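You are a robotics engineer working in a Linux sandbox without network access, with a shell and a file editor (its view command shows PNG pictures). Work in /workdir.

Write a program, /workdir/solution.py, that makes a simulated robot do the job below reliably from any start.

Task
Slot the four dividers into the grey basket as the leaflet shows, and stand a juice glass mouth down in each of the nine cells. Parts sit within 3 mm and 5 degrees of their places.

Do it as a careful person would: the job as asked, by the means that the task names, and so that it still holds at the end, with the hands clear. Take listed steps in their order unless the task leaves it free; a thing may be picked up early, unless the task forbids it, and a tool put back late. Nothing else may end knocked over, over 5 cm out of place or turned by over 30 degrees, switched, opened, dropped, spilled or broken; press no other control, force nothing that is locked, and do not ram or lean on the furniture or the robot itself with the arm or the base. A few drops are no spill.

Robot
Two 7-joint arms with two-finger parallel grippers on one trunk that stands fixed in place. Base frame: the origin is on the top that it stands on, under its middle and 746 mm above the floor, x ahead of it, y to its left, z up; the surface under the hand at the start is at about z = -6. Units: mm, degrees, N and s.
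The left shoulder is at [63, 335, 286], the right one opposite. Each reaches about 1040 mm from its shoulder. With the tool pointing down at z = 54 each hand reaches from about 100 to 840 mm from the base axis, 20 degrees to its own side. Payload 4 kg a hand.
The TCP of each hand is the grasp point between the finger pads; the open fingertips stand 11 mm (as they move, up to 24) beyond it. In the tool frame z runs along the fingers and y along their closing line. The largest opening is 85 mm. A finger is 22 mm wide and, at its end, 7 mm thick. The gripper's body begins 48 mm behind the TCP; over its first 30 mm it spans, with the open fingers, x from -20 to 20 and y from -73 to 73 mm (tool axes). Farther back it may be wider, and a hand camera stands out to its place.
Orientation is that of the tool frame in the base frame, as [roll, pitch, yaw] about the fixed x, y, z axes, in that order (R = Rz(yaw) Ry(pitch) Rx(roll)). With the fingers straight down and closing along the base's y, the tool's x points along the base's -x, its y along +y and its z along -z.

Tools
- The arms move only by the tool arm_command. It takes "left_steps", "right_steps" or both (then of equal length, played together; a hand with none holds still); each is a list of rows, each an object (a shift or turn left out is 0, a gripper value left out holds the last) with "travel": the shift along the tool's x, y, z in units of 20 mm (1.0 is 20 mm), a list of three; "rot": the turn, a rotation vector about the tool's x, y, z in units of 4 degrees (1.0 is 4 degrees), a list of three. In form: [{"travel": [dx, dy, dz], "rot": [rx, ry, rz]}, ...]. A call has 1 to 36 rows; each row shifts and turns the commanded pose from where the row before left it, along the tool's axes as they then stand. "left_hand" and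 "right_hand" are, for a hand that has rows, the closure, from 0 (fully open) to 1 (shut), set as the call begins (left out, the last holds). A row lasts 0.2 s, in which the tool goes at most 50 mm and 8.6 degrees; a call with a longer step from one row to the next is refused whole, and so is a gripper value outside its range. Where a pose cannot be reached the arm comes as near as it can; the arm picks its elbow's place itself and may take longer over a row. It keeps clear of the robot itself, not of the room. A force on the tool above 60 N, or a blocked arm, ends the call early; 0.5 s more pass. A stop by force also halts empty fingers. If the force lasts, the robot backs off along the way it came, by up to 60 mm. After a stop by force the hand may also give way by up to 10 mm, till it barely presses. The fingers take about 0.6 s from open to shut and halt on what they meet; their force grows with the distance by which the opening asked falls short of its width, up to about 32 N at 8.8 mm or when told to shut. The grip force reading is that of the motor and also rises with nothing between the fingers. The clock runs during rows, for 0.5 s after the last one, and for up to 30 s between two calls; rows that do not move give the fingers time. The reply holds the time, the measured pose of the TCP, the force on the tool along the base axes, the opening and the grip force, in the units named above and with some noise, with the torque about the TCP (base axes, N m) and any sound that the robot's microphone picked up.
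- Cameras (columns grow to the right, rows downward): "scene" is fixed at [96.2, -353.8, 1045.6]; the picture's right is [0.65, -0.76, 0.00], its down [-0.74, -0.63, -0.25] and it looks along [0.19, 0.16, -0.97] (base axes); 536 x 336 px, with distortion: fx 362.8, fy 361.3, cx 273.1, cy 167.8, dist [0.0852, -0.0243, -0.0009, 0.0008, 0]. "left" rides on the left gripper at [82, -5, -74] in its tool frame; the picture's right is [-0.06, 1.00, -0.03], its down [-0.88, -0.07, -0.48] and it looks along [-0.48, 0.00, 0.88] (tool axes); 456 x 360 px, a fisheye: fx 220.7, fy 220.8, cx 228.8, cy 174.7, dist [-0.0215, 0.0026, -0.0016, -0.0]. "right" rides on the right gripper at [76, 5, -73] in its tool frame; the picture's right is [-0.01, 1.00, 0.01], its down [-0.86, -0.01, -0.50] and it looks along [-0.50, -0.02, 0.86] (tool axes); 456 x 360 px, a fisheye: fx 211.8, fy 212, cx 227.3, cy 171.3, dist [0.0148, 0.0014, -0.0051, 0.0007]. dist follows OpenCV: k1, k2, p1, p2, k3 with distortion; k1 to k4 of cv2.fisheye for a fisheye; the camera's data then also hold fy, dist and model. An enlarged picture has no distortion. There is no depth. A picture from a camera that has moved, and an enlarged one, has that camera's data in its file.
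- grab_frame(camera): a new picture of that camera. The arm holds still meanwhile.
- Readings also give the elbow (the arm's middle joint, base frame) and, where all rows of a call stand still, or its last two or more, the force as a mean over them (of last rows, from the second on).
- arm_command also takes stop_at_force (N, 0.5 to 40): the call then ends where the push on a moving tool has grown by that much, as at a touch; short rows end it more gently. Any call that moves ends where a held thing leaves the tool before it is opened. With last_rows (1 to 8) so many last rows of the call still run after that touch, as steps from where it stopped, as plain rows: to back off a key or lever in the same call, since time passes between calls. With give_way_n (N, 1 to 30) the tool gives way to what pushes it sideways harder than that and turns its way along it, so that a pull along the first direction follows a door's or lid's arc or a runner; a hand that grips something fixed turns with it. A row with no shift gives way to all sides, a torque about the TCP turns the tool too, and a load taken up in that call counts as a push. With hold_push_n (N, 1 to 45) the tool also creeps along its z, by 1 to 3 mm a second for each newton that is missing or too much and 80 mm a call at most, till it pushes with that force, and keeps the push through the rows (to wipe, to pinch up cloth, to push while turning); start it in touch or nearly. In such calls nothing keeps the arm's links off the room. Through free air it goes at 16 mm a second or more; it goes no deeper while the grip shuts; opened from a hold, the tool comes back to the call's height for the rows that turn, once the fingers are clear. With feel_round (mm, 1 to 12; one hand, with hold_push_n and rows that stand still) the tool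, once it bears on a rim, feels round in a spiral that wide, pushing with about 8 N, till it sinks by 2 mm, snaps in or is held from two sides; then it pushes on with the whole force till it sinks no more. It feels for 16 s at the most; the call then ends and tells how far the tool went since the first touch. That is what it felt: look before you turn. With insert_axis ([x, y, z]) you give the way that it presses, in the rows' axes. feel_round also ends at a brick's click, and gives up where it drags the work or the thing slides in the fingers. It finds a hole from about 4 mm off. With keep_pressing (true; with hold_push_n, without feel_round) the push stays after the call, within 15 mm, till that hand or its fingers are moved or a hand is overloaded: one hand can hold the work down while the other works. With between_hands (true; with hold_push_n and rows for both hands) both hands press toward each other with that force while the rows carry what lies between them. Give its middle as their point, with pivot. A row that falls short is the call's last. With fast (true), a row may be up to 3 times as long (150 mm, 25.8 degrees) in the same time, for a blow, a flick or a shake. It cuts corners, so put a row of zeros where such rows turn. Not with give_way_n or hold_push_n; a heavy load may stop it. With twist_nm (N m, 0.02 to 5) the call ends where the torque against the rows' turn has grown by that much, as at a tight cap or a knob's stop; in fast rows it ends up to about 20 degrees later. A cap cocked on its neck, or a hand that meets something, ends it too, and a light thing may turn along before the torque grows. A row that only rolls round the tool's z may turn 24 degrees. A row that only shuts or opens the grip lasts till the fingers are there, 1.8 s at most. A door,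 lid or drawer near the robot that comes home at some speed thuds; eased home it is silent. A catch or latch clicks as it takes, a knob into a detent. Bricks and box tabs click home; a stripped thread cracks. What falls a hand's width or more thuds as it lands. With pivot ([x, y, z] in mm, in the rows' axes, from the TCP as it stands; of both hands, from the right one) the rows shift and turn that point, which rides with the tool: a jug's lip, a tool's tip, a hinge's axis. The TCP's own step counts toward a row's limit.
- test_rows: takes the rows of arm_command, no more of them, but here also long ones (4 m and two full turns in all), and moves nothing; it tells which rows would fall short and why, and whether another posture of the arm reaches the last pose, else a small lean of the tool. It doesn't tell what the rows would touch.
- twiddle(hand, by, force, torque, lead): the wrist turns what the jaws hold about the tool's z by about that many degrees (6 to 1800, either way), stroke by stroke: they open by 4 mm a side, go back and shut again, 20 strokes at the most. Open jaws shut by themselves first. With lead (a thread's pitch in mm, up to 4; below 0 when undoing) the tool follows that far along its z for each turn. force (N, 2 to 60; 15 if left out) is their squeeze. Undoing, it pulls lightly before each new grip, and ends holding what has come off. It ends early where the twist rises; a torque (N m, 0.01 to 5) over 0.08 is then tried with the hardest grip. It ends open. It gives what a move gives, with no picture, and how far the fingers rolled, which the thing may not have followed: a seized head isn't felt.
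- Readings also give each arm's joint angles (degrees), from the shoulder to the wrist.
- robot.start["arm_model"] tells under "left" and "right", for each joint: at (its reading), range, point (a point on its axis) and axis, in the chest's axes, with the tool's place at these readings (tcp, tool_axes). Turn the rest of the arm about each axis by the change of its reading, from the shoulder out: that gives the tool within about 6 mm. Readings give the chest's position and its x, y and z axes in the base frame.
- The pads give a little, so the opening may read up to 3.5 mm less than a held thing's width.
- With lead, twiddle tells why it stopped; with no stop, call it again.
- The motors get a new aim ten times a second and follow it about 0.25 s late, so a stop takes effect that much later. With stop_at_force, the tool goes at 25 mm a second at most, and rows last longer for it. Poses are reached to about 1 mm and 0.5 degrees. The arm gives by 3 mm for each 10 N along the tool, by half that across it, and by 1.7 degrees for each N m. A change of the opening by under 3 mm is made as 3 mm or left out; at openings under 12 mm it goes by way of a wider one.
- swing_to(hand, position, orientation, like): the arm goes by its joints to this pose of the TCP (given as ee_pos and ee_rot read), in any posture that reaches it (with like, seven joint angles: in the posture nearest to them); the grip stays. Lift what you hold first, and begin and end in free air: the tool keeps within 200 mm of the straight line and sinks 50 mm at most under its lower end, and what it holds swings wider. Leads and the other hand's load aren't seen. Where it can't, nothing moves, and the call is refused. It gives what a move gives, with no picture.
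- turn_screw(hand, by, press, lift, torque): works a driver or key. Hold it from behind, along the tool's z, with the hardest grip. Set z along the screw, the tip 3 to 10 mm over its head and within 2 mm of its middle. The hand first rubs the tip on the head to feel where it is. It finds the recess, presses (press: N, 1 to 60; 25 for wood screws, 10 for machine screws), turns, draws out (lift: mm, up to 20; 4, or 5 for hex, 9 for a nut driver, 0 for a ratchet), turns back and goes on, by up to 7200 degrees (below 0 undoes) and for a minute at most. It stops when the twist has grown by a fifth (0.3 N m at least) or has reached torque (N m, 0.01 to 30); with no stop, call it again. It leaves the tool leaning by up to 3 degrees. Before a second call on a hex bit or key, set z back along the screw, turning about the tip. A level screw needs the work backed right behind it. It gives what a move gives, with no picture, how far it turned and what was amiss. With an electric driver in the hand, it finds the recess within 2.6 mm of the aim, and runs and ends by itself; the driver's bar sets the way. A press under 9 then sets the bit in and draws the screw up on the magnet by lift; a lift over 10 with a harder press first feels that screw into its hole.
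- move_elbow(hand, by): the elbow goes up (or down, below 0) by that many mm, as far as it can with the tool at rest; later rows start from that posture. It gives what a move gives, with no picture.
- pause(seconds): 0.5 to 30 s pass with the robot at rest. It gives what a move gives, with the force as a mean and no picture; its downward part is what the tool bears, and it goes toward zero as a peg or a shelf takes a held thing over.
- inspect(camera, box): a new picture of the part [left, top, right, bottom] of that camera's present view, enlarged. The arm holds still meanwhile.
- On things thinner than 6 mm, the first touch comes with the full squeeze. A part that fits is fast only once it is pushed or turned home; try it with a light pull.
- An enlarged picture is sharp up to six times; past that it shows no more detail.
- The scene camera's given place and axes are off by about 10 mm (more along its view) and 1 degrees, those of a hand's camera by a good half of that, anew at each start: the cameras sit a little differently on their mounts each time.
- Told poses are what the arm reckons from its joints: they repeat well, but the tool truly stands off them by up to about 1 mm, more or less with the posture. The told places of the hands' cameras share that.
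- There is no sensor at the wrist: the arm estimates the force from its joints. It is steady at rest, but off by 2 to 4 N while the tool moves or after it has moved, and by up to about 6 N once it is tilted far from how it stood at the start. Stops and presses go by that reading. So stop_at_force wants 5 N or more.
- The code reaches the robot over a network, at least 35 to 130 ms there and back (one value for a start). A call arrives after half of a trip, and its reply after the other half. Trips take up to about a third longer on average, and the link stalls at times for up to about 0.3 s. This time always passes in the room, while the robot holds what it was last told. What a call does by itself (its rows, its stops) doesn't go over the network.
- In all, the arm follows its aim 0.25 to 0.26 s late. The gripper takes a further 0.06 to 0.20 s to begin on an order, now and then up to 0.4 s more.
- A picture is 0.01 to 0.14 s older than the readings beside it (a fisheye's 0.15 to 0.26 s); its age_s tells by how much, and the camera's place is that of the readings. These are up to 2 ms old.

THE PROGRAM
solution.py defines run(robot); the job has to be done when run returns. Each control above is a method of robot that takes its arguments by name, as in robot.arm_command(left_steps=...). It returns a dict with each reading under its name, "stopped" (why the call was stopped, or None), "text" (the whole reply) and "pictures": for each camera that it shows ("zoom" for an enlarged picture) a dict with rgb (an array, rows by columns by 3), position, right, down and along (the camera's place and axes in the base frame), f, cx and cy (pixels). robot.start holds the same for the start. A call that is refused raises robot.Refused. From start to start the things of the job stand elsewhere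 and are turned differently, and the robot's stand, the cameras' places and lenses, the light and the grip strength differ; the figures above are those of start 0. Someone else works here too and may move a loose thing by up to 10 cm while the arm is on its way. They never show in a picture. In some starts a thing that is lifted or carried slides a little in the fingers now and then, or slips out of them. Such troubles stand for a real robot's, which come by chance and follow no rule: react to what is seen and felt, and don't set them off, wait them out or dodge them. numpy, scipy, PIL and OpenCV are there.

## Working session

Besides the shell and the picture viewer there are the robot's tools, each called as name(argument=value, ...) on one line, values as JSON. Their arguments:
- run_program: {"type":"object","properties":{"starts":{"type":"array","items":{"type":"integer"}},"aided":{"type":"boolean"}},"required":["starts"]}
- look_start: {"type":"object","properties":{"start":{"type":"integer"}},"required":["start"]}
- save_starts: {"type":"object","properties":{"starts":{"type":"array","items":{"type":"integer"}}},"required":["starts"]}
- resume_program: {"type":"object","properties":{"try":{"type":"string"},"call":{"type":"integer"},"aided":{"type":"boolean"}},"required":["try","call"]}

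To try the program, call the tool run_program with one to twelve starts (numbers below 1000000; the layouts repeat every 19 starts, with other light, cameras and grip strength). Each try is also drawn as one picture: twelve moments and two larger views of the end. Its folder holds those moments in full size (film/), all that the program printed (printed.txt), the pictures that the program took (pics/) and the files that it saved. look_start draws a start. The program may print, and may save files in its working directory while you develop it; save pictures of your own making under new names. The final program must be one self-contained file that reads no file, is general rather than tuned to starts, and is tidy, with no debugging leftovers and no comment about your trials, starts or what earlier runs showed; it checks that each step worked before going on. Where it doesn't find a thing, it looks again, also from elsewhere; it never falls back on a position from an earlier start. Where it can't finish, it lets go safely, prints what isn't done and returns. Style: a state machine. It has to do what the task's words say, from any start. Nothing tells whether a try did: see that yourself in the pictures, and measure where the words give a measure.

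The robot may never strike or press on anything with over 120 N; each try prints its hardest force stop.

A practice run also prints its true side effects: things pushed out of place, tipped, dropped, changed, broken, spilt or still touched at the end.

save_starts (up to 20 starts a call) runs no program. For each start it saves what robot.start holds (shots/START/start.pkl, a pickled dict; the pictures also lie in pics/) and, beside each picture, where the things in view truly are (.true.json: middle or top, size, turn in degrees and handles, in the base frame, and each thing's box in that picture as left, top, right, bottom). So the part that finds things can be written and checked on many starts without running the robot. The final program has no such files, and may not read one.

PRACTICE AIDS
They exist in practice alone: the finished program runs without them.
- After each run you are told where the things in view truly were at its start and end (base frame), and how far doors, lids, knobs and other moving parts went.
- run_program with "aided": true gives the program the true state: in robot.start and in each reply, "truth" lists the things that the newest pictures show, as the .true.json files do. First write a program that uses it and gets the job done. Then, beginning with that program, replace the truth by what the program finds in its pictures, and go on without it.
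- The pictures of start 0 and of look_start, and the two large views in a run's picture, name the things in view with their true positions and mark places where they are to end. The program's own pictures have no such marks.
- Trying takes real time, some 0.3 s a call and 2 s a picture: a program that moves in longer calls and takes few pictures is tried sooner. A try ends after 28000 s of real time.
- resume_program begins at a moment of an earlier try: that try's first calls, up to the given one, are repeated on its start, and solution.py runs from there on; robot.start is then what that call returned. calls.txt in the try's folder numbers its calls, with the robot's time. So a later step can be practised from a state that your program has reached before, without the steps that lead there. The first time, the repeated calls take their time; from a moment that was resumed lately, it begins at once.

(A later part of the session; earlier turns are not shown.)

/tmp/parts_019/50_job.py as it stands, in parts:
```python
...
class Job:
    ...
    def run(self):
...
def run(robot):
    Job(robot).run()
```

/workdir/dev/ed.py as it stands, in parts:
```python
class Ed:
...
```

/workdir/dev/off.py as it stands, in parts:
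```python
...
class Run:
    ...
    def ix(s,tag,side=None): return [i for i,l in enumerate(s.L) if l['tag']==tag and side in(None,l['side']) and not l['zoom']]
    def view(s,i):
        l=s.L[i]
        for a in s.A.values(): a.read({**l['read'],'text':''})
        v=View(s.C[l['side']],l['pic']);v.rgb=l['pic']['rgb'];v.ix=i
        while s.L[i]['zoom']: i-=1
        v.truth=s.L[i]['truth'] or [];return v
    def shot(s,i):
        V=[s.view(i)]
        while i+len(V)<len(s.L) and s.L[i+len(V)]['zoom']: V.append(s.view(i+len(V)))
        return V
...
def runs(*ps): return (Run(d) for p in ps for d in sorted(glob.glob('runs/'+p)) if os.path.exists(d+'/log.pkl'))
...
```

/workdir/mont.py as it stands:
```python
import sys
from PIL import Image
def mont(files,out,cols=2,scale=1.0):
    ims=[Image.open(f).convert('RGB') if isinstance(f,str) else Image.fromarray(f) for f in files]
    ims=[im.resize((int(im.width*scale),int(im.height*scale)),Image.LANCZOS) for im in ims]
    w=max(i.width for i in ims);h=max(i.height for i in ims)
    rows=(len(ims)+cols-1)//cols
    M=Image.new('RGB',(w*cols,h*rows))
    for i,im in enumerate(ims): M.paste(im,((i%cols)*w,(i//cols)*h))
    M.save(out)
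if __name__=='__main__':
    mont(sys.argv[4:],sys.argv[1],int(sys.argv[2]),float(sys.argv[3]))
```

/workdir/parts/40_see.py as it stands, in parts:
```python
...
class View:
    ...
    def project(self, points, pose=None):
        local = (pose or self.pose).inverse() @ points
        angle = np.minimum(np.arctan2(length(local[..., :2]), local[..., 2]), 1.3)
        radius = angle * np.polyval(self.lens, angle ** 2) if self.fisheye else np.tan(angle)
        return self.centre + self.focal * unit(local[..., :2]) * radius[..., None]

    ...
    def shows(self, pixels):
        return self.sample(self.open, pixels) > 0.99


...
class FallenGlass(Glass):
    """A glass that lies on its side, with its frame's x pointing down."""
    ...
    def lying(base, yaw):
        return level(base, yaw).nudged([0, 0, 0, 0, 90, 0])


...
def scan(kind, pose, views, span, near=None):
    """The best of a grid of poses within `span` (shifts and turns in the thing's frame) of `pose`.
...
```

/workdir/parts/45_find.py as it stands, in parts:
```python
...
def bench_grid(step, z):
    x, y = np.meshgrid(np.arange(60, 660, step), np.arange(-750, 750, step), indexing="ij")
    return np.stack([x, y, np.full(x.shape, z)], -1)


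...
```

```bash
cd /workdir && cat dev/dbg2.py dev/ed.py dev/fg2.py dev/chk.py; ls dev runs | head -120; df -h /workdir | tail -1
```

```text
np.set_printoptions(suppress=True,precision=1,linewidth=200)
import resource as _rs,pickle,time as _t,sys as _s
LOG=[];MATCH=[]
class Spy:
    def __init__(s,robot): s.r=robot;s.start=robot.start;s.Refused=robot.Refused;s.last=robot.start;s.f=open('trace.txt','w');s.n=0;s.tag='';s.truth=[]
    def __getattr__(s,name):
        def call(**kw):
            s.n+=1
            side=kw.get('hand') or kw.get('camera') or ('left' if 'left_steps' in kw else 'right')
            try: r=getattr(s.r,name)(**kw)
            except s.Refused as e:
                print(s.n,name,side,'REFUSED',e,np.array(kw.get('position',0)),np.array(kw.get('like',0)),file=s.f,flush=True);raise
            extra=[l[:110] for l in r['text'].split('\n') if not l.startswith(('left_','right_','time','chest','left joints','right joints','head pan','stops so far','taken','hardest'))]
            if 'time' in r:
                s.last=r
                print(s.n,name[:5],side,'t',r['time'],np.array(r[side+'_ee_pos']),np.array(r[side+'_ee_rot']),'F',np.array(r[side+'_ft_force']),'w',r[side+'_grip_width'],*(['dq',np.abs(np.array(r[side+'_joint angles'])-kw['like']).max().round(),np.array(r[side+'_joint angles']).round().astype(int),np.array(r[side+'_elbow']).round().astype(int)] if name=='swing_to' else ['T',(np.array(r[side+'_ft_torque'])*100).astype(int)]),*extra,file=s.f,flush=True)
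            elif r['pictures']:
                s.truth=r.get('truth') or (s.truth if name=='inspect' else [])
                LOG.append(dict(n=s.n,tag=s.tag,side=side,zoom=name=='inspect',read={k:v for k,v in s.last.items() if k.startswith(('left_','right_','time'))},pic=list(r['pictures'].values())[0],truth=r.get('truth')))
                print(s.n,'pic',len(LOG)-1,file=s.f,flush=True)
            else: print(s.n,name,side,*extra,file=s.f,flush=True)
            return r
        return call
def note(*a): print('   #',*a,file=SPY.f,flush=True)
_vi=View.__init__
def _v(s,*a): _vi(s,*a);s.ix=len(LOG)-1
View.__init__=_v
def _true(th,T):
    nm='glass basket' if th.kind.name=='basket' else th.kind.name
    P=[level([*t['centre'][:2],t['foot_top_z'][1]],t['yaw']) for t in T or [] if t['name']==nm]
    if not P: return ''
    b=min(P,key=lambda b:length(b.p-th.pose.p));return 'err %s %.1f'%((th.pose.p-b.p)@th.pose.R,0 if 'juice' in nm else wrap(th.pose.yaw-b.yaw,90))
_match=match
def match(kind,pose,views,span,*a,**k):
    th=_match(kind,pose,views,span,*a,**k);who=_s._getframe(1).f_code.co_name
    if who not in('relocate','calibrate','find_glasses','find_dividers','find','<listcomp>'):
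        note('MATCH',SPY.tag,who,kind.name.replace(' ','_'),'d',pose.inverse()@th.pose.p,Rotation.from_matrix(pose.R.T@th.pose.R).as_rotvec(degrees=True),'fit %.2f shown %.1f'%(th.fit,th.shown),_true(th,LOG[views[0].ix]['truth']))
        MATCH.append(dict(tag=SPY.tag,who=who,kind=kind.name,pose=(pose.p,pose.R),got=(th.pose.p,th.pose.R),fit=th.fit,views=[v.ix for v in views],span=list(span),basket=(JOB.basket.pose.p,JOB.basket.pose.R),slot=JOB.slots.index(JOB.slot) if JOB.slot else None))
    return th
def _wrap(name):
    f=getattr(Job,name)
    def g(s):
        SPY.tag=name;note('STATE',name,s.slot and s.slot.name,'cpu %.0f mem %d'%(_t.process_time(),_rs.getrusage(0).ru_maxrss//1000))
        try: r=f(s)
        except Trouble as e: note('TROUBLE',name,e,'high',s.seat and s.hold and round(s.arm.pose.p[2]-(s.basket.pose@s.seat@s.hold).p[2],1));print('call',SPY.n,end=' ');raise
        if name=='calibrate':
            note('CAL scale %.3f fit %.2f'%(s.basket.kind.scale,s.basket.fit),[t['size'][0]/200 for t in SPY.truth if t['name']=='glass basket'],_true(s.basket,SPY.truth),*[c.seat for c in s.cameras.values()],'trays',*s.unsearched[:2])
        if name=='align' and INJECT: x,p=INJECT.pop(0);s.hold=level([x,0,0]).nudged([0,0,-12,0,p,0]).nudged([0,0,12,0,0,0])@s.hold;note('INJECT',x,p)
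        if name=='verify' and not s.slot.filled: note('DOUBT',s.slot.name);print('doubt',end=' ')
        if name=='inspect' and any(s.in_basket(t.pose.p) for t in s.loose): note('REDO',[x.name for x in s.slots if x.tries and not x.filled]);print('redo',end=' ')
        if name=='search': note('LOOSE',len(s.loose),*['%s %s f%.2f;'%(t.kind.name[0],t.pose.p.round().astype(int),t.fit) for t in s.loose])
        if name=='approach': note('PLAN',s.arm.side,s.part.pose.p,round(s.part.pose.yaw),'lean',round(np.degrees(np.arcsin(s.hold.R[2,0]))),s.hold.p)
        return r
    setattr(Job,name,g)
for _x in State:
    if _x.name!='DONE': _wrap(_x.name.lower())
INJECT=[]
_lg=Job.let_go
def _l(s):
    if SPY.tag=='insert': t=s.basket.pose@s.seat;note('SEAT',s.slot.name.replace(' ','_'),(s.arm.pose.p-(t@s.hold).p)@t.R)
    _lg(s)
Job.let_go=_l
def run(robot):
    global SPY,JOB
    SPY=Spy(robot);JOB=Job(SPY)
    try:
        JOB.run()
        if EXTRA: EXTRA(JOB)
    finally: pickle.dump(dict(start=robot.start,log=LOG,match=MATCH,seats={a.side:c.seat for a,c in JOB.cameras.items()},casts={a.side:c.casts for a,c in JOB.cameras.items()},scale=JOB.basket and JOB.basket.kind.scale),open('log.pkl','wb'))
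def EXTRA(j):
    a=j.arm;SPY.tag='leaflet';B=j.basket.pose.p
    try:
        a.reach([pointing_down([max(B[0]-60,230),B[1],260],180,-20)]);j.cameras[a].look(corners(level([B[0]+290,B[1],260]),190,260))
    except Trouble as e: pass
class Ed:
    def __init__(s,f): s.f='/workdir/'+f;s.s=open(s.f).read()
    def __enter__(s): return s
    def __exit__(s,*a):
        if a[0] is None: open(s.f,'w').write(s.s)
    def r(s,a,b):
        assert a in s.s,'missing: '+a[:60];s.s=s.s.replace(a,b)
    def span(s,a,b,new):
        i=s.s.index(a);j=len(s.s) if b is None else s.s.index(b,i);s.s=s.s[:i]+new+s.s[j:]
from off import *
import off;off.DBG=DBG=[]
for r in runs(*sys.argv[2:]):
    I=r.ix('search');k=FallenGlass(r.scale);bench=r.M[-1]['basket'].p[2]-54*r.scale;B=Thing(r.K['basket'],r.M[-1]['basket'])
    T=[t for l in r.L for t in l['truth'] or [] if t['name']=='juice glass' and 60<t['tilt']<120][-1]
    for a,b in list(zip(I[::2],I[1::2]))[2:2+int(sys.argv[1])]:
        S=[r.shot(a),r.shot(b)];t=time.time();find_fallen_glass(S,k,bench+5+24*r.scale);C,F=DBG[-1]
        d=lambda th:length(th.pose@[0,0,-k.height/2]-T['centre'])
        P=[(i,c,f) for i,(c,f) in enumerate(zip(C,F)) if d(f)<5];N=[(i,c,f) for i,(c,f) in enumerate(zip(C,F)) if d(f)>=5]
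        fmt=lambda x:'#%d c%.2f/%.1f f%.2f/%.1f s%.2f d%.0f%s'%(x[0],x[1].fit,x[1].shown,x[2].fit,x[2].shown,scan(k,x[2].pose,S[0][1:]+S[1][1:],[.3,.3,.3,0,0,0]).fit,d(x[2]),'B'*int(B.gap(x[2].pose.p*[1,1,0])<10))
        print(r.name,a,'vis',[int(v[0].shows(v[0].project(np.array([T['centre']])))[0]) for v in S],'%.0fs'%(time.time()-t),'POS',*[fmt(x) for x in sorted(P,key=lambda x:-x[2].fit)[:1]],'NEG',*[fmt(x) for x in sorted(N,key=lambda x:-x[2].fit*(x[2].shown>1))[:2]],flush=True)
# last known truth against the slots; '*': measured in the last inspection's pictures instead
from off import *
for r in runs(*sys.argv[1:]):
    T=max([l['truth'] for l in r.L[::-1] if l['truth']][:3],key=len,default=[])
    b=[t for t in T if t['name']=='glass basket'];s=r.scale;out=[];worst=0
    if b:
        b=b[0];B=level([*b['centre'][:2],b['foot_top_z'][1]],r.M[-1]['basket'].yaw)
        D=[t for t in T if 'divider' in t['name'] and 'tray' not in t['name'] and length(np.array(t['centre'])-b['centre'])<40]
        if len(D)==4: B=level([*np.mean([t['centre'] for t in D+[b,b]],0)[:2],B.p[2]],B.yaw)
    for sl in r.slots:
        C=[t for t in T if t['name']==sl.kind.name];e=99;mark=''
        if b and C:
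            P=B@sl.pose;t=min(C,key=lambda t:length(np.array(t['centre'][:2])-P.p[:2]));e=length(np.array([*t['centre'][:2],t['foot_top_z'][0]-b['foot_top_z'][0]-6*s])-[*P.p[:2],0]);mark='' if t['tilt'] in(0,180) else '/t%d'%t['tilt']
        if e>30 and not r.L[-1]['truth']:
            M=[m for m in r.M if m['who']=='judge' and m['kind']==sl.kind.name and length(m['pose'].p-(m['basket']@sl.pose).p)<1]
            if M and M[-1]['fit']>.45: e=length((M[-1]['got'].p-M[-1]['pose'].p)[:2]);mark='*'
        out.append('%.1f'%e+mark);worst=max(worst,e)
    print(r.name,'OK  ' if worst<3 else 'FAIL',*out)
dev:
aided2.py
b1.py
b2.py
b3.py
b4.py
b5.py
b6.py
b7.py
c1.py
c2.py
c3.py
chk.py
dbg.py
dbg2.py
e1.py
e2.py
e3.py
e4.py
ed.py
f1.py
f2.py
fake.py
fg.py
fg2.py
g1.py
g2.py
h1.py
i1.py
i2.py
k1.py
l1.py
mv.py
off.py
old
p1.py
pick.py
rp.py
show.py
sl.py
slides.py
sm.py
t1.py
tp.py
vlib.py
w1.py
xlib.py
z1.py

runs:
002_start3
003_start3
004_start3
005_start17
005_start3
006_start0
006_start1
006_start17
006_start3
007_start17
008_start0
008_start17
009_start20
009_start21
009_start22
009_start23
009_start24
009_start27
009_start28
009_start36
010_start20
010_start22
011_start22
012_start21
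012_start22
012_start24
012_start27
012_start28
012_start36
013_start25
013_start26
013_start29
014_start25
014_start26
014_start29
015_start29
015_start30
015_start31
015_start32
015_start33
015_start34
015_start35
015_start37
016_start0
017_start0
018_start37
018_start38
018_start39
018_start40
018_start41
018_start42
018_start43
018_start44
019_start45
019_start46
019_start47
019_start48
019_start49
019_start50
019_start51
019_start52
019_start53
019_start54
019_start55
019_start56
/dev/vda        252G  8.7G   73G  11% /
```

```bash
cd /workdir && cat dev/off.py; ls runs/019_start47 runs/019_start48; grep -n "TROUBLE\|STATE search\|LOOSE" runs/019_start47/trace.txt | tail -30 | cut -c1-200; grep -n "TROUBLE\|STATE search\|LOOSE" runs/019_start48/trace.txt | head -12 | cut -c1-250
```

```text
import os;os.environ['OMP_NUM_THREADS']=os.environ['OPENBLAS_NUM_THREADS']='1'
import sys,pickle,glob,time;sys.path+=['.','dev']
from mont import mont
exec(compile(''.join(open(f).read() for f in sorted(glob.glob('parts/[1-5]*.py'))),'solution.py','exec'))
cv2.setNumThreads(1)
np.set_printoptions(suppress=True,precision=1,linewidth=200)
class Rb: pass
class Run:
    def __init__(s,d):
        s.d=d;D=s.D=pickle.load(open(d+'/log.pkl','rb'));s.L=D['log'];r=Rb();r.start=D['start'];s.J=Job(r)
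        s.A={a.side:a for a in s.J.arms};s.C={a.side:c for a,c in s.J.cameras.items()}
        s.name=d.split('/')[-1].replace('_start','_')
        if 'seats' in D:
            for k,c in s.C.items(): c.seat=D['seats'][k];c.casts=dict(D['casts'][k])
            s.scale=D['scale'];s.M=D['match'];s.rescale(s.scale)
            for m in s.M:
                for k in('pose','got','basket'): m[k]=Pose(*m[k])
    def rescale(s,sc): s.scale=sc;s.slots=leaflet(sc);s.K={x.kind.name:x.kind for x in s.slots};s.K['basket']=Basket(sc)
    def ix(s,tag,side=None): return [i for i,l in enumerate(s.L) if l['tag']==tag and side in(None,l['side']) and not l['zoom']]
    def view(s,i):
        l=s.L[i]
        for a in s.A.values(): a.read({**l['read'],'text':''})
        v=View(s.C[l['side']],l['pic']);v.rgb=l['pic']['rgb'];v.ix=i
        while s.L[i]['zoom']: i-=1
        v.truth=s.L[i]['truth'] or [];return v
    def shot(s,i):
        V=[s.view(i)]
        while i+len(V)<len(s.L) and s.L[i+len(V)]['zoom']: V.append(s.view(i+len(V)))
        return V
    def ms(s,tag,kind): return [m for m in s.M if m['tag']==tag and kind in m['kind']]
    def views(s,m): return [s.view(i) for i in m['views']]
def true(v,name): return [level([*t['centre'][:2],t['foot_top_z'][1]],t['yaw']) for t in v.truth if t['name']==name and t['tilt'] in(0,1,179,180)]
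def nearest(v,name,p): return min(true(v,name),key=lambda b:length(b.p-p),default=None)
def runs(*ps): return (Run(d) for p in ps for d in sorted(glob.glob('runs/'+p)) if os.path.exists(d+'/log.pkl'))
def draw(v,things,z=1,mask=True):
    im=v.rgb.copy()
    if mask: im[v.open^ndimage.binary_erosion(v.open)]=(0,160,0)
    im=cv2.resize(im,None,fx=z,fy=z,interpolation=cv2.INTER_CUBIC)
    for t in things:
        for p in Trace(t.kind,t.pose,v).pixels: cv2.circle(im,tuple(np.rint(((p+.5)*z-.5)*8).astype(int)),8,(255,0,0),-1,cv2.LINE_AA,3)
    return im
runs/019_start47:
calls.txt
film
film.png
log.pkl
pics
printed.txt
solution.py
trace.txt

runs/019_start48:
calls.txt
film
film.png
log.pkl
pics
printed.txt
solution.py
trace.txt
646:   # STATE search middle centre glass cpu 234 mem 296
663:   # LOOSE 4 j [ 277 -236   82] f0.62; j [ 189 -420   83] f0.56; j [ 176 -309   81] f0.63; j [ 213 -238   82] f0.65;
886:   # STATE search near left glass cpu 279 mem 296
901:   # LOOSE 0
903:   # STATE search near left glass cpu 298 mem 310
920:   # LOOSE 0
922:   # STATE search near left glass cpu 327 mem 316
937:   # LOOSE 0
939:   # STATE search near left glass cpu 356 mem 324
954:   # LOOSE 0
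956:   # STATE search near left glass cpu 378 mem 332
973:   # LOOSE 0
975:   # STATE search near left glass cpu 406 mem 338
990:   # LOOSE 0
992:   # STATE search near left glass cpu 429 mem 345
1010:   # LOOSE 0
1012:   # STATE search near left glass cpu 469 mem 353
1027:   # LOOSE 0
1029:   # STATE search near left glass cpu 500 mem 359
1047:   # LOOSE 0
1049:   # STATE search near left glass cpu 542 mem 366
1064:   # LOOSE 0
1066:   # STATE search near left glass cpu 565 mem 372
1082:   # LOOSE 0
1084:   # STATE search near left glass cpu 591 mem 378
1099:   # LOOSE 0
1101:   # STATE search near left glass cpu 614 mem 386
1120:   # LOOSE 0
1122:   # STATE search near left glass cpu 644 mem 394
1137:   # LOOSE 0
72:   # STATE search far long divider cpu 68 mem 216
87:   # LOOSE 9 j [ 318 -285   79] f0.67; j [ 236 -283   80] f0.71; j [ 333 -362   78] f0.70; j [ 412 -350   78] f0.52; j [ 249 -358   79] f0.72; j [ 387 -196   80] f0.49; j [ 382 -278   79] f0.60; j [ 198 -215   82] f0.56; j [ 291 -198   81] f0.56;
89:   # STATE search far long divider cpu 103 mem 292
106:   # LOOSE 13 l [407 293  49] f0.85; l [185 285  49] f0.63; c [338 290  49] f0.83; c [278 287  49] f0.63; j [ 318 -285   79] f0.67; j [ 236 -283   80] f0.71; j [ 333 -362   78] f0.70; j [ 412 -350   78] f0.52; j [ 249 -358   79] f0.72; j [ 387 -1
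481:   # TROUBLE confirm the juice glass is not where it was high 61.6
486:   # STATE search far left glass cpu 189 mem 297
504:   # LOOSE 6 j [ 318 -286   80] f0.70; j [ 235 -285   79] f0.68; j [ 333 -363   80] f0.68; j [ 249 -359   80] f0.66; j [ 291 -198   80] f0.48; j [ 198 -215   82] f0.56;
831:   # STATE search near left glass cpu 289 mem 297
847:   # LOOSE 0
849:   # STATE search near left glass cpu 310 mem 306
866:   # LOOSE 0
868:   # STATE search near left glass cpu 333 mem 314
```

```bash
cd /workdir && cat > dev/fg3.py <<'E'
from off import *
import PIL.Image as I
ims=[]
for r in runs('019_start47','019_start48','012_start28'):
    T=[t for l in r.L for t in l['truth'] or [] if t['name']=='juice glass' and 60<t['tilt']<120][-1]
    print(r.name,T)
    print([ (t['name'],t['centre'],t['size'],t['yaw'],t['foot_top_z']) for t in max([l['truth'] for l in r.L if l['truth']],key=len) if 'juice' not in t['name'] and 'ider'!=t['name'][-4:]])
    n=0
    for i in r.ix('search')[4:]:
        for j,v in enumerate(r.shot(i)):
            px=v.project(np.array([T['centre']]))
            if j and v.shows(px)[0] and n<3:
                im=r.L[i+j]['pic']['rgb'].copy();cv2.circle(im,tuple(int(x) for x in px[0]),3,(255,0,0));ims.append(cv2.resize(im,(450,400)));n+=1
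        if n>=3:break
I.fromarray(np.vstack([np.hstack(ims[k:k+3]) for k in range(0,9,3)])).save('v.png')
E
python3 dev/fg3.py
```

```text
019_47 {'name': 'juice glass', 'centre': [394.0, -280.0, 28.0], 'size': [54.0, 54.0, 83.0], 'yaw': -84.0, 'tilt': 90, 'foot_top_z': [-9.0, 65.0]}
[('glass basket', [324.0, -47.0, 25.0], [207.0, 207.0, 56.0], -96.0, [-3.0, 53.0]), ('draining tray', [291.0, -322.0, 3.0], [284.0, 294.0, 12.0], -89.0, [-3.0, 9.0]), ('divider tray', [286.0, 232.0, 7.0], [259.0, 311.0, 21.0], -90.0, [-3.0, 18.0])]
019_48 {'name': 'juice glass', 'centre': [400.0, -155.0, 30.0], 'size': [51.0, 51.0, 79.0], 'yaw': -6.0, 'tilt': 93, 'foot_top_z': [-4.0, 64.0]}
[('glass basket', [249.0, -20.0, 26.0], [197.0, 197.0, 53.0], -84.0, [-1.0, 52.0]), ('draining tray', [306.0, -277.0, 5.0], [260.0, 309.0, 11.0], -80.0, [-1.0, 10.0]), ('divider tray', [303.0, 290.0, 9.0], [246.0, 296.0, 20.0], -88.0, [-1.0, 19.0])]
012_28 {'name': 'juice glass', 'centre': [396.0, -273.0, 25.0], 'size': [54.0, 54.0, 83.0], 'yaw': -14.0, 'tilt': 86, 'foot_top_z': [-12.0, 62.0]}
[('glass basket', [324.0, -47.0, 25.0], [207.0, 207.0, 56.0], -96.0, [-3.0, 53.0]), ('draining tray', [291.0, -322.0, 3.0], [284.0, 294.0, 12.0], -89.0, [-3.0, 9.0]), ('divider tray', [286.0, 232.0, 7.0], [259.0, 311.0, 21.0], -90.0, [-3.0, 18.0])]
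```

View /workdir/v.png

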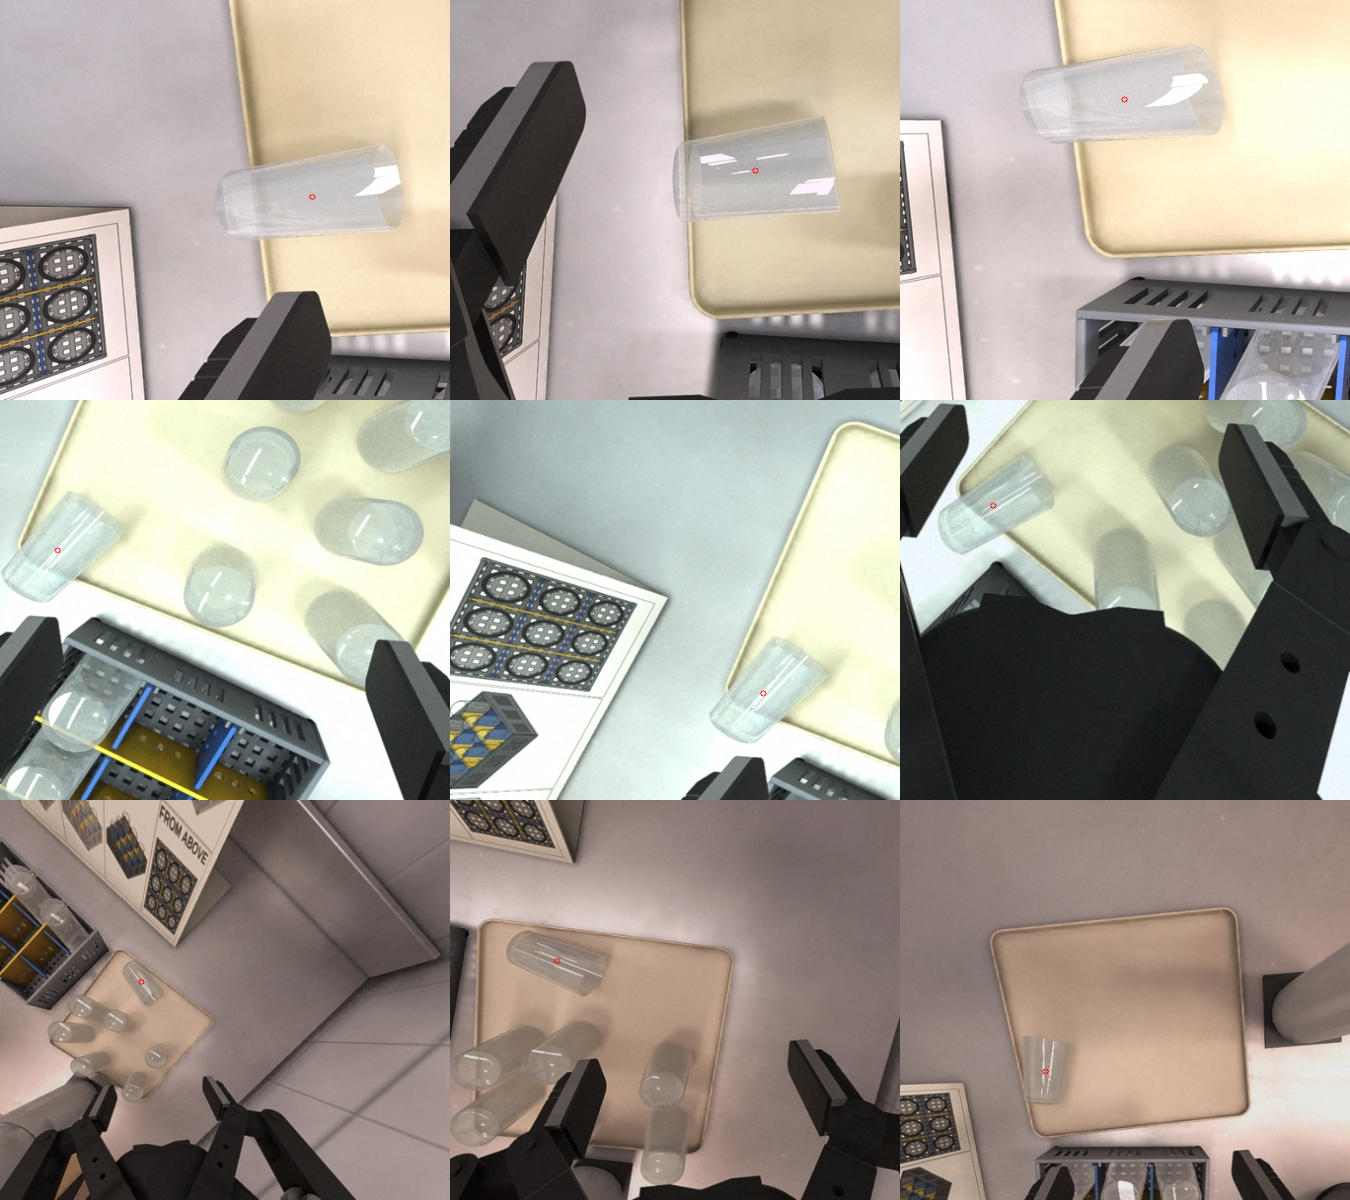

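```bash
cd /workdir && grep -H "TROUBLE" runs/01[2-9]*/trace.txt | sed 's/trace.txt: *# TROUBLE//; s/runs.//' | cut -c1-140; cat dev/slides.py | head -20; cat dev/mv.py | head -20
```

```text
012_start27/ insert the right cross divider does not go in high 37.7
012_start27/ grasp the fingers do not hold the juice glass high -3.4
012_start28/ insert the near long divider does not go in high 44.6
012_start28/ grasp the fingers do not hold the juice glass high -3.1
012_start28/ confirm the juice glass is not where it was high 79.8
012_start36/ grasp the fingers met something beside the juice glass high 21.3
012_start36/ carry stopped in row 5 (left hand): the held thing left the tool; the commanded pose is now the measured one high 110.4
013_start25/ insert the far long divider does not go in high 25.2
013_start25/ insert the far long divider does not go in high 24.4
013_start25/ insert the far long divider does not go in high 25.8
013_start26/ insert the far long divider does not go in high 31.2
013_start26/ insert the far long divider does not go in high 23.5
013_start26/ insert the far long divider does not go in high 23.5
013_start26/ insert the far long divider does not go in high 30.4
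013_start29/ insert the near long divider does not go in high 42.6
013_start29/ insert the near long divider does not go in high 31.2
013_start29/ insert the near long divider does not go in high 45.1
014_start25/ insert the left cross divider does not go in high 29.3
014_start26/ insert the right cross divider does not go in high 31.8
014_start26/ insert the right cross divider does not go in high 26.0
014_start29/ insert the right cross divider does not go in high 27.9
014_start29/ insert the right cross divider does not go in high 24.8
015_start30/ confirm the juice glass is not where it was high 94.3
015_start33/ confirm the juice glass is not where it was high 60.7
015_start34/ grasp the fingers do not hold the juice glass high -1.9
015_start35/ insert stopped in row 14 (left hand): the held thing left the tool; the commanded pose is now the measured one high 37.8
018_start37/ insert the right cross divider does not go in high 30.2
018_start37/ grasp the juice glass is not under the fingers high 30.7
018_start42/ confirm the juice glass is not where it was high 65.1
019_start45/ confirm the juice glass is not where it was high 61.0
019_start46/ carry stopped in row 4 (left hand): the held thing left the tool; the commanded pose is now the measured one high None
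019_start46/ confirm the juice glass is not where it was high 64.1
019_start47/ insert the middle centre glass does not go in high 54.6
019_start47/ recover stopped (right hand): the held thing left the tool; the commanded pose is now the measured one high 109.7
019_start48/ confirm the juice glass is not where it was high 61.6
019_start51/ grasp the juice glass is not under the fingers high 31.3
019_start51/ carry stopped in row 5 (left hand): the held thing left the tool; the commanded pose is now the measured one high 115.7
019_start52/ confirm the juice glass is not where it was high 63.0
019_start53/ grasp the juice glass is not under the fingers high 29.5
import re,sys,glob,numpy as np
for f in sorted(glob.glob('/workdir/runs/00[89]*/trace.txt')):
    out=[];g=None
    for l in open(f):
        m=re.search(r'INHAND (\w+) (\w+) \[(.*?)\] (\S+) (\S+)',l)
        if m:
            v=np.array(m[3].split(),float)
            if m[1]=='gripped': g=v
            else: out.append('%s%.0f'%(m[2][0],v[2]-g[2])+('(t%s)'%m[5] if m[5] not in('0','180','179') else ''))
        m=re.search(r'SEAT (\S+)',l)
        if m: out[-1]+='/%.0f'%float(m[1])
    print(f[14:26],*out)
from off import *
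for r in runs(*sys.argv[1:]):
    seen={};B=None
    for i,l in enumerate(r.L):
        for t in l['truth'] or []:
            c=np.array(t['centre']);S=seen.setdefault(t['name'],[])
            if t['name']=='glass basket': B=c
            if t['foot_top_z'][0]<6 and B is not None and (length(c-B)>125 or 'basket' in t['name']) and all(length(c-s)>8 for s in S):
                if len(S)>={'juice glass':9,'long divider':2,'cross divider':2}.get(t['name'],1): print(r.name,t['name'],i,l['tag'],c,t['tilt'],'hand',l['read'][l['side']+'_ee_pos'],'prev',r.L[i-1]['tag'],r.L[i-1]['read'][l['side']+'_ee_pos'])
                S.append(c)
```

```bash
cd /workdir && for r in 012_start36 019_start46 019_start51 015_start35; do echo == $r; grep -B7 -A4 "TROUBLE.*left the tool" runs/$r/trace.txt | cut -c1-170; done; python3 dev/mv.py '018*' '019*' 2>&1 | cut -c1-170
```

```text
== 012_start36
   # STATE grasp middle centre glass cpu 257
443 arm_c left t 818.4 [336.6 299.9 114. ] [179.9 -24.  157.5] F [-1.2  1.   2. ] w 60.5 T [ -4 -28   6]
444 arm_c left t 820.3 [336.4 299.4  78.6] [179.9 -24.1 157.5] F [-0.7  1.   1.2] w 60.5 T [ -7 -28   5]
445 arm_c left t 821.7 [336.4 299.2  78.8] [179.9 -24.  157.5] F [-0.5  0.8  1.4] w 45.8 T [ -3 -26   8]
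   # STATE carry middle centre glass cpu 257
446 arm_c left t 823.0 [336.3 299.5 103.7] [179.9 -24.  157.5] F [ 0.   1.1 -1. ] w 45.8 T [-11   6   0]
447 arm_c left t 824.3 [336.7 299.2 191.2] [-180.   -24.   157.4] F [0.  1.2 0.7] w 1.8 T [-15  -9   7] stopped in row 5 (left hand): the held thing left the tool; the co
   # TROUBLE carry stopped in row 5 (left hand): the held thing left the tool; the commanded pose is now the measured one high 110.4
   # STATE recover middle centre glass cpu 257
448 arm_c left t 825.3 [336.3 299.3 207.3] [-180.   -24.1  157.5] F [0.4 0.3 0.3] w 0.0 T [ 6  1 -4]
449 swing left t 826.2 [336.8 299.5 213.6] [-180.   -24.1  157.5] F [0.1 0.9 0.8] w 0.0 dq 1.0 [  62   58  100  107  -33   97 -108] [240  20 507]
450 arm_c left t 832.5 [336.4 299.9 110.1] [-180.   -24.2  157.5] F [-0.7  1.1  3. ] w 0.0 T [-18 -24  13] stopped in row 28 (left hand): the force on the tool changed by
== 019_start46
130 pic 45
   # MATCH grasp grasp long_divider d [0.2 0.1 0. ] [0. 0. 0.] fit 1.00 shown 0.8 err [-1.1 -0.8  0.6] 0.4
131 arm_c left t 344.9 [293.2 276.3  53. ] [180.  -23.9  77.5] F [-1.   1.5 -1. ] w 22.0 T [-16  -4  -5]
132 arm_c left t 346.2 [293.5 276.1  52.9] [180.  -23.9  77.4] F [-0.6  1.3 -0.5] w 3.1 T [-18  10  -5]
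   # STATE carry far long divider cpu 188 mem 297
133 arm_c left t 347.6 [293.9 275.9  78.5] [180.  -23.9  77.5] F [ 0.5  1.1 -0.2] w 3.1 T [-16  41   4]
134 arm_c left t 348.8 [294.1 276.3 156.2] [179.9 -23.6  77.5] F [ 0.5  0.8 -0.2] w 0.0 T [-19  21   6] stopped in row 4 (left hand): the held thing left the tool; the co
   # TROUBLE carry stopped in row 4 (left hand): the held thing left the tool; the commanded pose is now the measured one high None
   # STATE recover far long divider cpu 188 mem 297
135 arm_c left t 350.1 [294.1 276.4 155.8] [-180.   -23.8   77.5] F [ 1.  -0.4 -1.3] w 19.9 T [16 31 16]
136 arm_c left t 351.2 [294.6 276.4 191.9] [179.9 -23.6  77.5] F [ 0.2 -0.9  0.1] w 19.9 T [ 8 23 10]
137 arm_c left t 353.0 [294.3 276.6 191.7] [180.  -23.7  77.4] F [ 0.6 -0.5 -0.5] w 85.0 T [10 24 10]
== 019_start51
632 pic 226
   # MATCH grasp grasp juice_glass d [0.5 0.2 0. ] [0. 0. 0.] fit 0.95 shown 1.0 err [ 1.  -0.5 -0.8] 0.0
633 arm_c left t 1239.5 [283.6 384.4  81.2] [180.  -24.2 157.4] F [0.9 2.4 1.8] w 57.1 T [-43  -7  17]
634 arm_c left t 1241.2 [283.4 384.   81.4] [180.  -24.2 157.4] F [1.1 2.1 1.9] w 44.0 T [-37  -5  13]
   # STATE carry near centre glass cpu 447 mem 338
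635 arm_c left t 1242.7 [283.8 383.6 106.5] [180.  -24.2 157.3] F [ 1.   3.3 -0.1] w 44.0 T [-64   9  11]
636 arm_c left t 1244.1 [283.9 383.6 199. ] [179.8 -23.8 157.3] F [0.8 2.5 1.3] w 8.1 T [-37   7  35] stopped in row 5 (left hand): the held thing left the tool; the comm
   # TROUBLE carry stopped in row 5 (left hand): the held thing left the tool; the commanded pose is now the measured one high 115.7
   # STATE recover near centre glass cpu 447 mem 338
637 arm_c left t 1244.9 [283.8 383.7 204.3] [179.9 -23.9 157.4] F [0.7 1.1 1.4] w 0.0 T [-21  -8  26]
638 swing left t 1245.8 [283.7 384.  215.1] [179.8 -23.9 157.3] F [ 1.6  1.9 -0.7] w 0.0 dq 2.0 [ 52  65 115 118 -32  95 -80] [310  36 455]
639 arm_c left t 1252.1 [283.7 384.3 109.2] [179.9 -24.  157.4] F [2.  2.7 3.2] w 0.0 T [-49  13  21] stopped in row 29 (left hand): the force on the tool changed by as m
== 015_start35
410 pic 118
   # MATCH align <genexpr> basket d [-0.6  0.  -1. ] [0. 0. 0.] fit 0.98 shown 0.8 err [0.1 0.5 0.4] 0.5
   # MATCH align <genexpr> basket d [-0.6  0.  -1. ] [0. 0. 0.] fit 0.98 shown 0.8 err [0.1 0.5 0.4] 0.5
   # MATCH align align juice_glass d [-2.2 -1.  -6.2] [0. 0. 0.] fit 0.69 shown 1.2 err [ 4.2 -0.8  3.1] 0.0
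   # STATE insert middle right glass cpu 251
411 arm_c left t 800.4 [ 351.3 -104.4  164. ] [180.  -24.    5.4] F [-0.2 -1.3  0.3] w 39.2 T [13  8  7]
412 arm_c left t 803.6 [ 351.5 -104.9  129.3] [180.  -24.    5.4] F [-1.  -0.7  1.5] w 0.0 T [-1  0 11] stopped in row 14 (left hand): the held thing left the tool; the c
   # TROUBLE insert stopped in row 14 (left hand): the held thing left the tool; the commanded pose is now the measured one high 37.8
   # STATE recover middle right glass cpu 251
413 arm_c left t 805.0 [ 351.5 -104.8  129.2] [180.  -24.    5.4] F [-1.1 -0.6  1.5] w 54.9 T [-4  3 11]
414 arm_c left t 806.6 [ 351.6 -104.8  195.2] [179.9 -24.    5.4] F [-0.8 -0.1  0.4] w 54.9 T [14 -4 10]
415 arm_c left t 808.0 [ 351.7 -104.8  195. ] [179.9 -24.    5.4] F [-0.9 -0.1  0.6] w 84.7 T [12 -5  7]
018_37 juice glass 170 grasp [ 395. -376.   47.] 180 hand [338.7, -430.7, 115.8] prev confirm [338.2, -430.8, 148.1]
018_42 juice glass 103 confirm [ 486. -270.   38.] 180 hand [511.2, -347.4, 138.8] prev verify [374.9, -80.9, 141.7]
019_45 juice glass 133 confirm [ 385. -302.   39.] 180 hand [442.0, -298.3, 140.1] prev verify [395.8, -55.9, 143.7]
019_46 juice glass 117 confirm [ 368. -352.   42.] 180 hand [381.1, -411.5, 144.8] prev verify [386.2, -134.7, 145.8]
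019_47 juice glass 136 search [ 394. -280.   28.] 90 hand [276.7, -284.7, 219.6] prev align [322.5, -46.8, 162.6]
019_48 juice glass 112 confirm [ 402. -155.   30.] 93 hand [379.8, -277.6, 142.9] prev verify [310.3, -16.5, 150.6]
019_51 juice glass 191 grasp [409. 334.  44.] 180 hand [354.6, 379.2, 114.7] prev confirm [354.5, 379.0, 146.2]
019_52 juice glass 226 confirm [373. 265.  43.] 180 hand [302.6, 253.8, 145.6] prev verify [271.6, 9.8, 147.8]
019_53 juice glass 105 grasp [ 428. -262.   45.] 180 hand [440.8, -208.0, 114.2] prev confirm [441.1, -207.4, 146.6]
```

```bash
cd /workdir && cat > dev/fg4.py <<'E'
from off import *
import cProfile,pstats
r=next(runs('019_start47'));I=r.ix('search');k=FallenGlass(r.scale);bench=r.M[-1]['basket'].p[2]-54*r.scale
S=[r.shot(I[6]),r.shot(I[7])];W=[s[0] for s in S];E=[v for s in S for v in s[1:]]
grid=bench_grid(24,bench+30).reshape(-1,3)
print((sum(v.shows(v.project(grid)) for v in W+E)>2).sum(),np.all([np.any([v.shows(v.project(grid)) for v in s[1:]],0) for s in S],0).sum(),[v.shade.shape for v in E],[v.focal[0] for v in E])
def f():
    for i in range(100): scan(k,k.lying([300,-300,bench+30],i*7),W,[0,14,14,15,0,0])
cProfile.run('f()','/tmp/p');pstats.Stats('/tmp/p').sort_stats('cumtime').print_stats(14)
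E
python3 dev/fg4.py | cut -c1-150
```

```text
360 301 [(456, 456), (456, 456), (456, 456), (456, 456), (456, 456), (456, 456), (456, 456), (456, 456)] [np.float64(491.8), np.float64(615.5), np.flo
Tue Jan  5 02:39:12 2027    /tmp/p

         241812 function calls (240912 primitive calls) in 6.691 seconds

   Ordered by: cumulative time
   List reduced from 210 to 14 due to restriction <14>

   ncalls  tottime  percall  cumtime  percall filename:lineno(function)
        1    0.000    0.000    6.691    6.691 {built-in method builtins.exec}
        1    0.000    0.000    6.691    6.691 <string>:1(<module>)
        1    0.003    0.003    6.691    6.691 /workdir/dev/fg4.py:7(f)
      100    3.801    0.038    6.655    0.067 solution.py:854(scan)
      200    0.043    0.000    1.463    0.007 solution.py:775(likeness)
     1400    0.029    0.000    1.085    0.001 solution.py:588(sample)
      200    0.023    0.000    1.000    0.005 solution.py:641(edges)
      400    0.012    0.000    0.978    0.002 solution.py:592(contrast)
     1400    0.937    0.001    0.937    0.001 {built-in method scipy.ndimage._nd_image.geometric_transform}
     3328    0.019    0.000    0.441    0.000 {method 'mean' of 'numpy.ndarray' objects}
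     6946    0.386    0.000    0.386    0.000 {method 'reduce' of 'numpy.ufunc' objects}
      600    0.005    0.000    0.354    0.001 solution.py:781(<genexpr>)
```

```bash
cd /workdir && python3 - <<'E'
import sys;sys.path.append('dev')
from ed import Ed
with Ed('parts/45_find.py') as e:
    e.r('''    grid = bench_grid(24, z).reshape(-1, 3)
    shown = sum(view.shows(view.project(grid)) for view in whole + enlarged) > len(whole)
    candidates = [scan(kind, kind.lying(place, yaw), whole, [0, 14, 14, 15, 0, 0])''','''    grid = bench_grid(50, z).reshape(-1, 3)
    shown = sum(view.shows(view.project(grid)) for view in whole + enlarged) > len(whole)
    candidates = [scan(kind, kind.lying(place, yaw), whole, [0, 32, 32, 15, 0, 0])''')
E
(python3 dev/fg2.py 4 019_start47 > /tmp/a.txt & python3 dev/fg2.py 4 019_start48 > /tmp/b.txt; wait); cat /tmp/a.txt /tmp/b.txt
```

```text
Still running in the background as job /tmp/bash_jobs.1000/11753f294f5e (pid 7873).
```

```bash
cat /tmp/a.txt /tmp/b.txt; uptime; ps aux --sort=-%cpu | head -4 | cut -c1-150
```

```text
019_47 136 vis [1, 1] 143s POS #0 c0.41/2.0 f0.74/2.2 s0.63 d1 NEG #10 c0.31/2.0 f0.55/1.9 s0.45 d278 #9 c0.31/2.0 f0.43/1.6 s0.34 d306
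019_47 186 vis [1, 1] 168s POS #0 c0.42/2.0 f0.80/3.0 s0.73 d1 NEG #8 c0.34/2.0 f0.50/2.1 s0.34 d223B #3 c0.35/2.0 f0.49/3.0 s0.43 d8
019_47 196 vis [0, 0] 207s POS NEG #11 c0.51/0.8 f0.64/1.2 s0.55 d306B #1 c0.48/1.0 f0.62/1.2 s0.52 d306B
019_47 206 vis [0, 1] 198s POS NEG #1 c0.59/0.7 f0.69/1.5 s0.58 d313B #11 c0.33/1.7 f0.57/1.0 s0.32 d561
019_48 114 vis [1, 1] 129s POS #4 c0.36/2.0 f0.76/3.7 s0.74 d2 NEG #6 c0.39/1.6 f0.61/2.6 s0.45 d70 #7 c0.34/1.8 f0.57/1.9 s0.42 d151
019_48 178 vis [1, 0] 155s POS NEG #7 c0.38/1.5 f0.52/1.5 s0.33 d164B #5 c0.37/1.8 f0.51/2.6 s0.39 d160B
019_48 188 vis [0, 0] 137s POS NEG #4 c0.39/1.5 f0.58/1.3 s0.46 d370 #2 c0.41/1.5 f0.35/1.3 s0.27 d371
019_48 198 vis [0, 0] 114s POS NEG #1 c0.36/1.8 f0.51/2.1 s0.41 d349 #6 c0.40/1.2 f0.37/2.6 s0.33 d306
 02:51:32 up  8:37,  0 users,  load average: 1.00, 1.51, 1.59
USER       PID %CPU %MEM    VSZ   RSS TTY      STAT START   TIME COMMAND
root      5680  0.6  0.0      0     0 ?        I    Jan04   1:21 [kdamond.0]
root         1  0.5  0.3  66724 14032 ?        S<Ll Jan04   3:05 /process_api --firecracker-init --addr 0.0.0.0:2024 --max-ws-buffer-size 32768 --bloc
```

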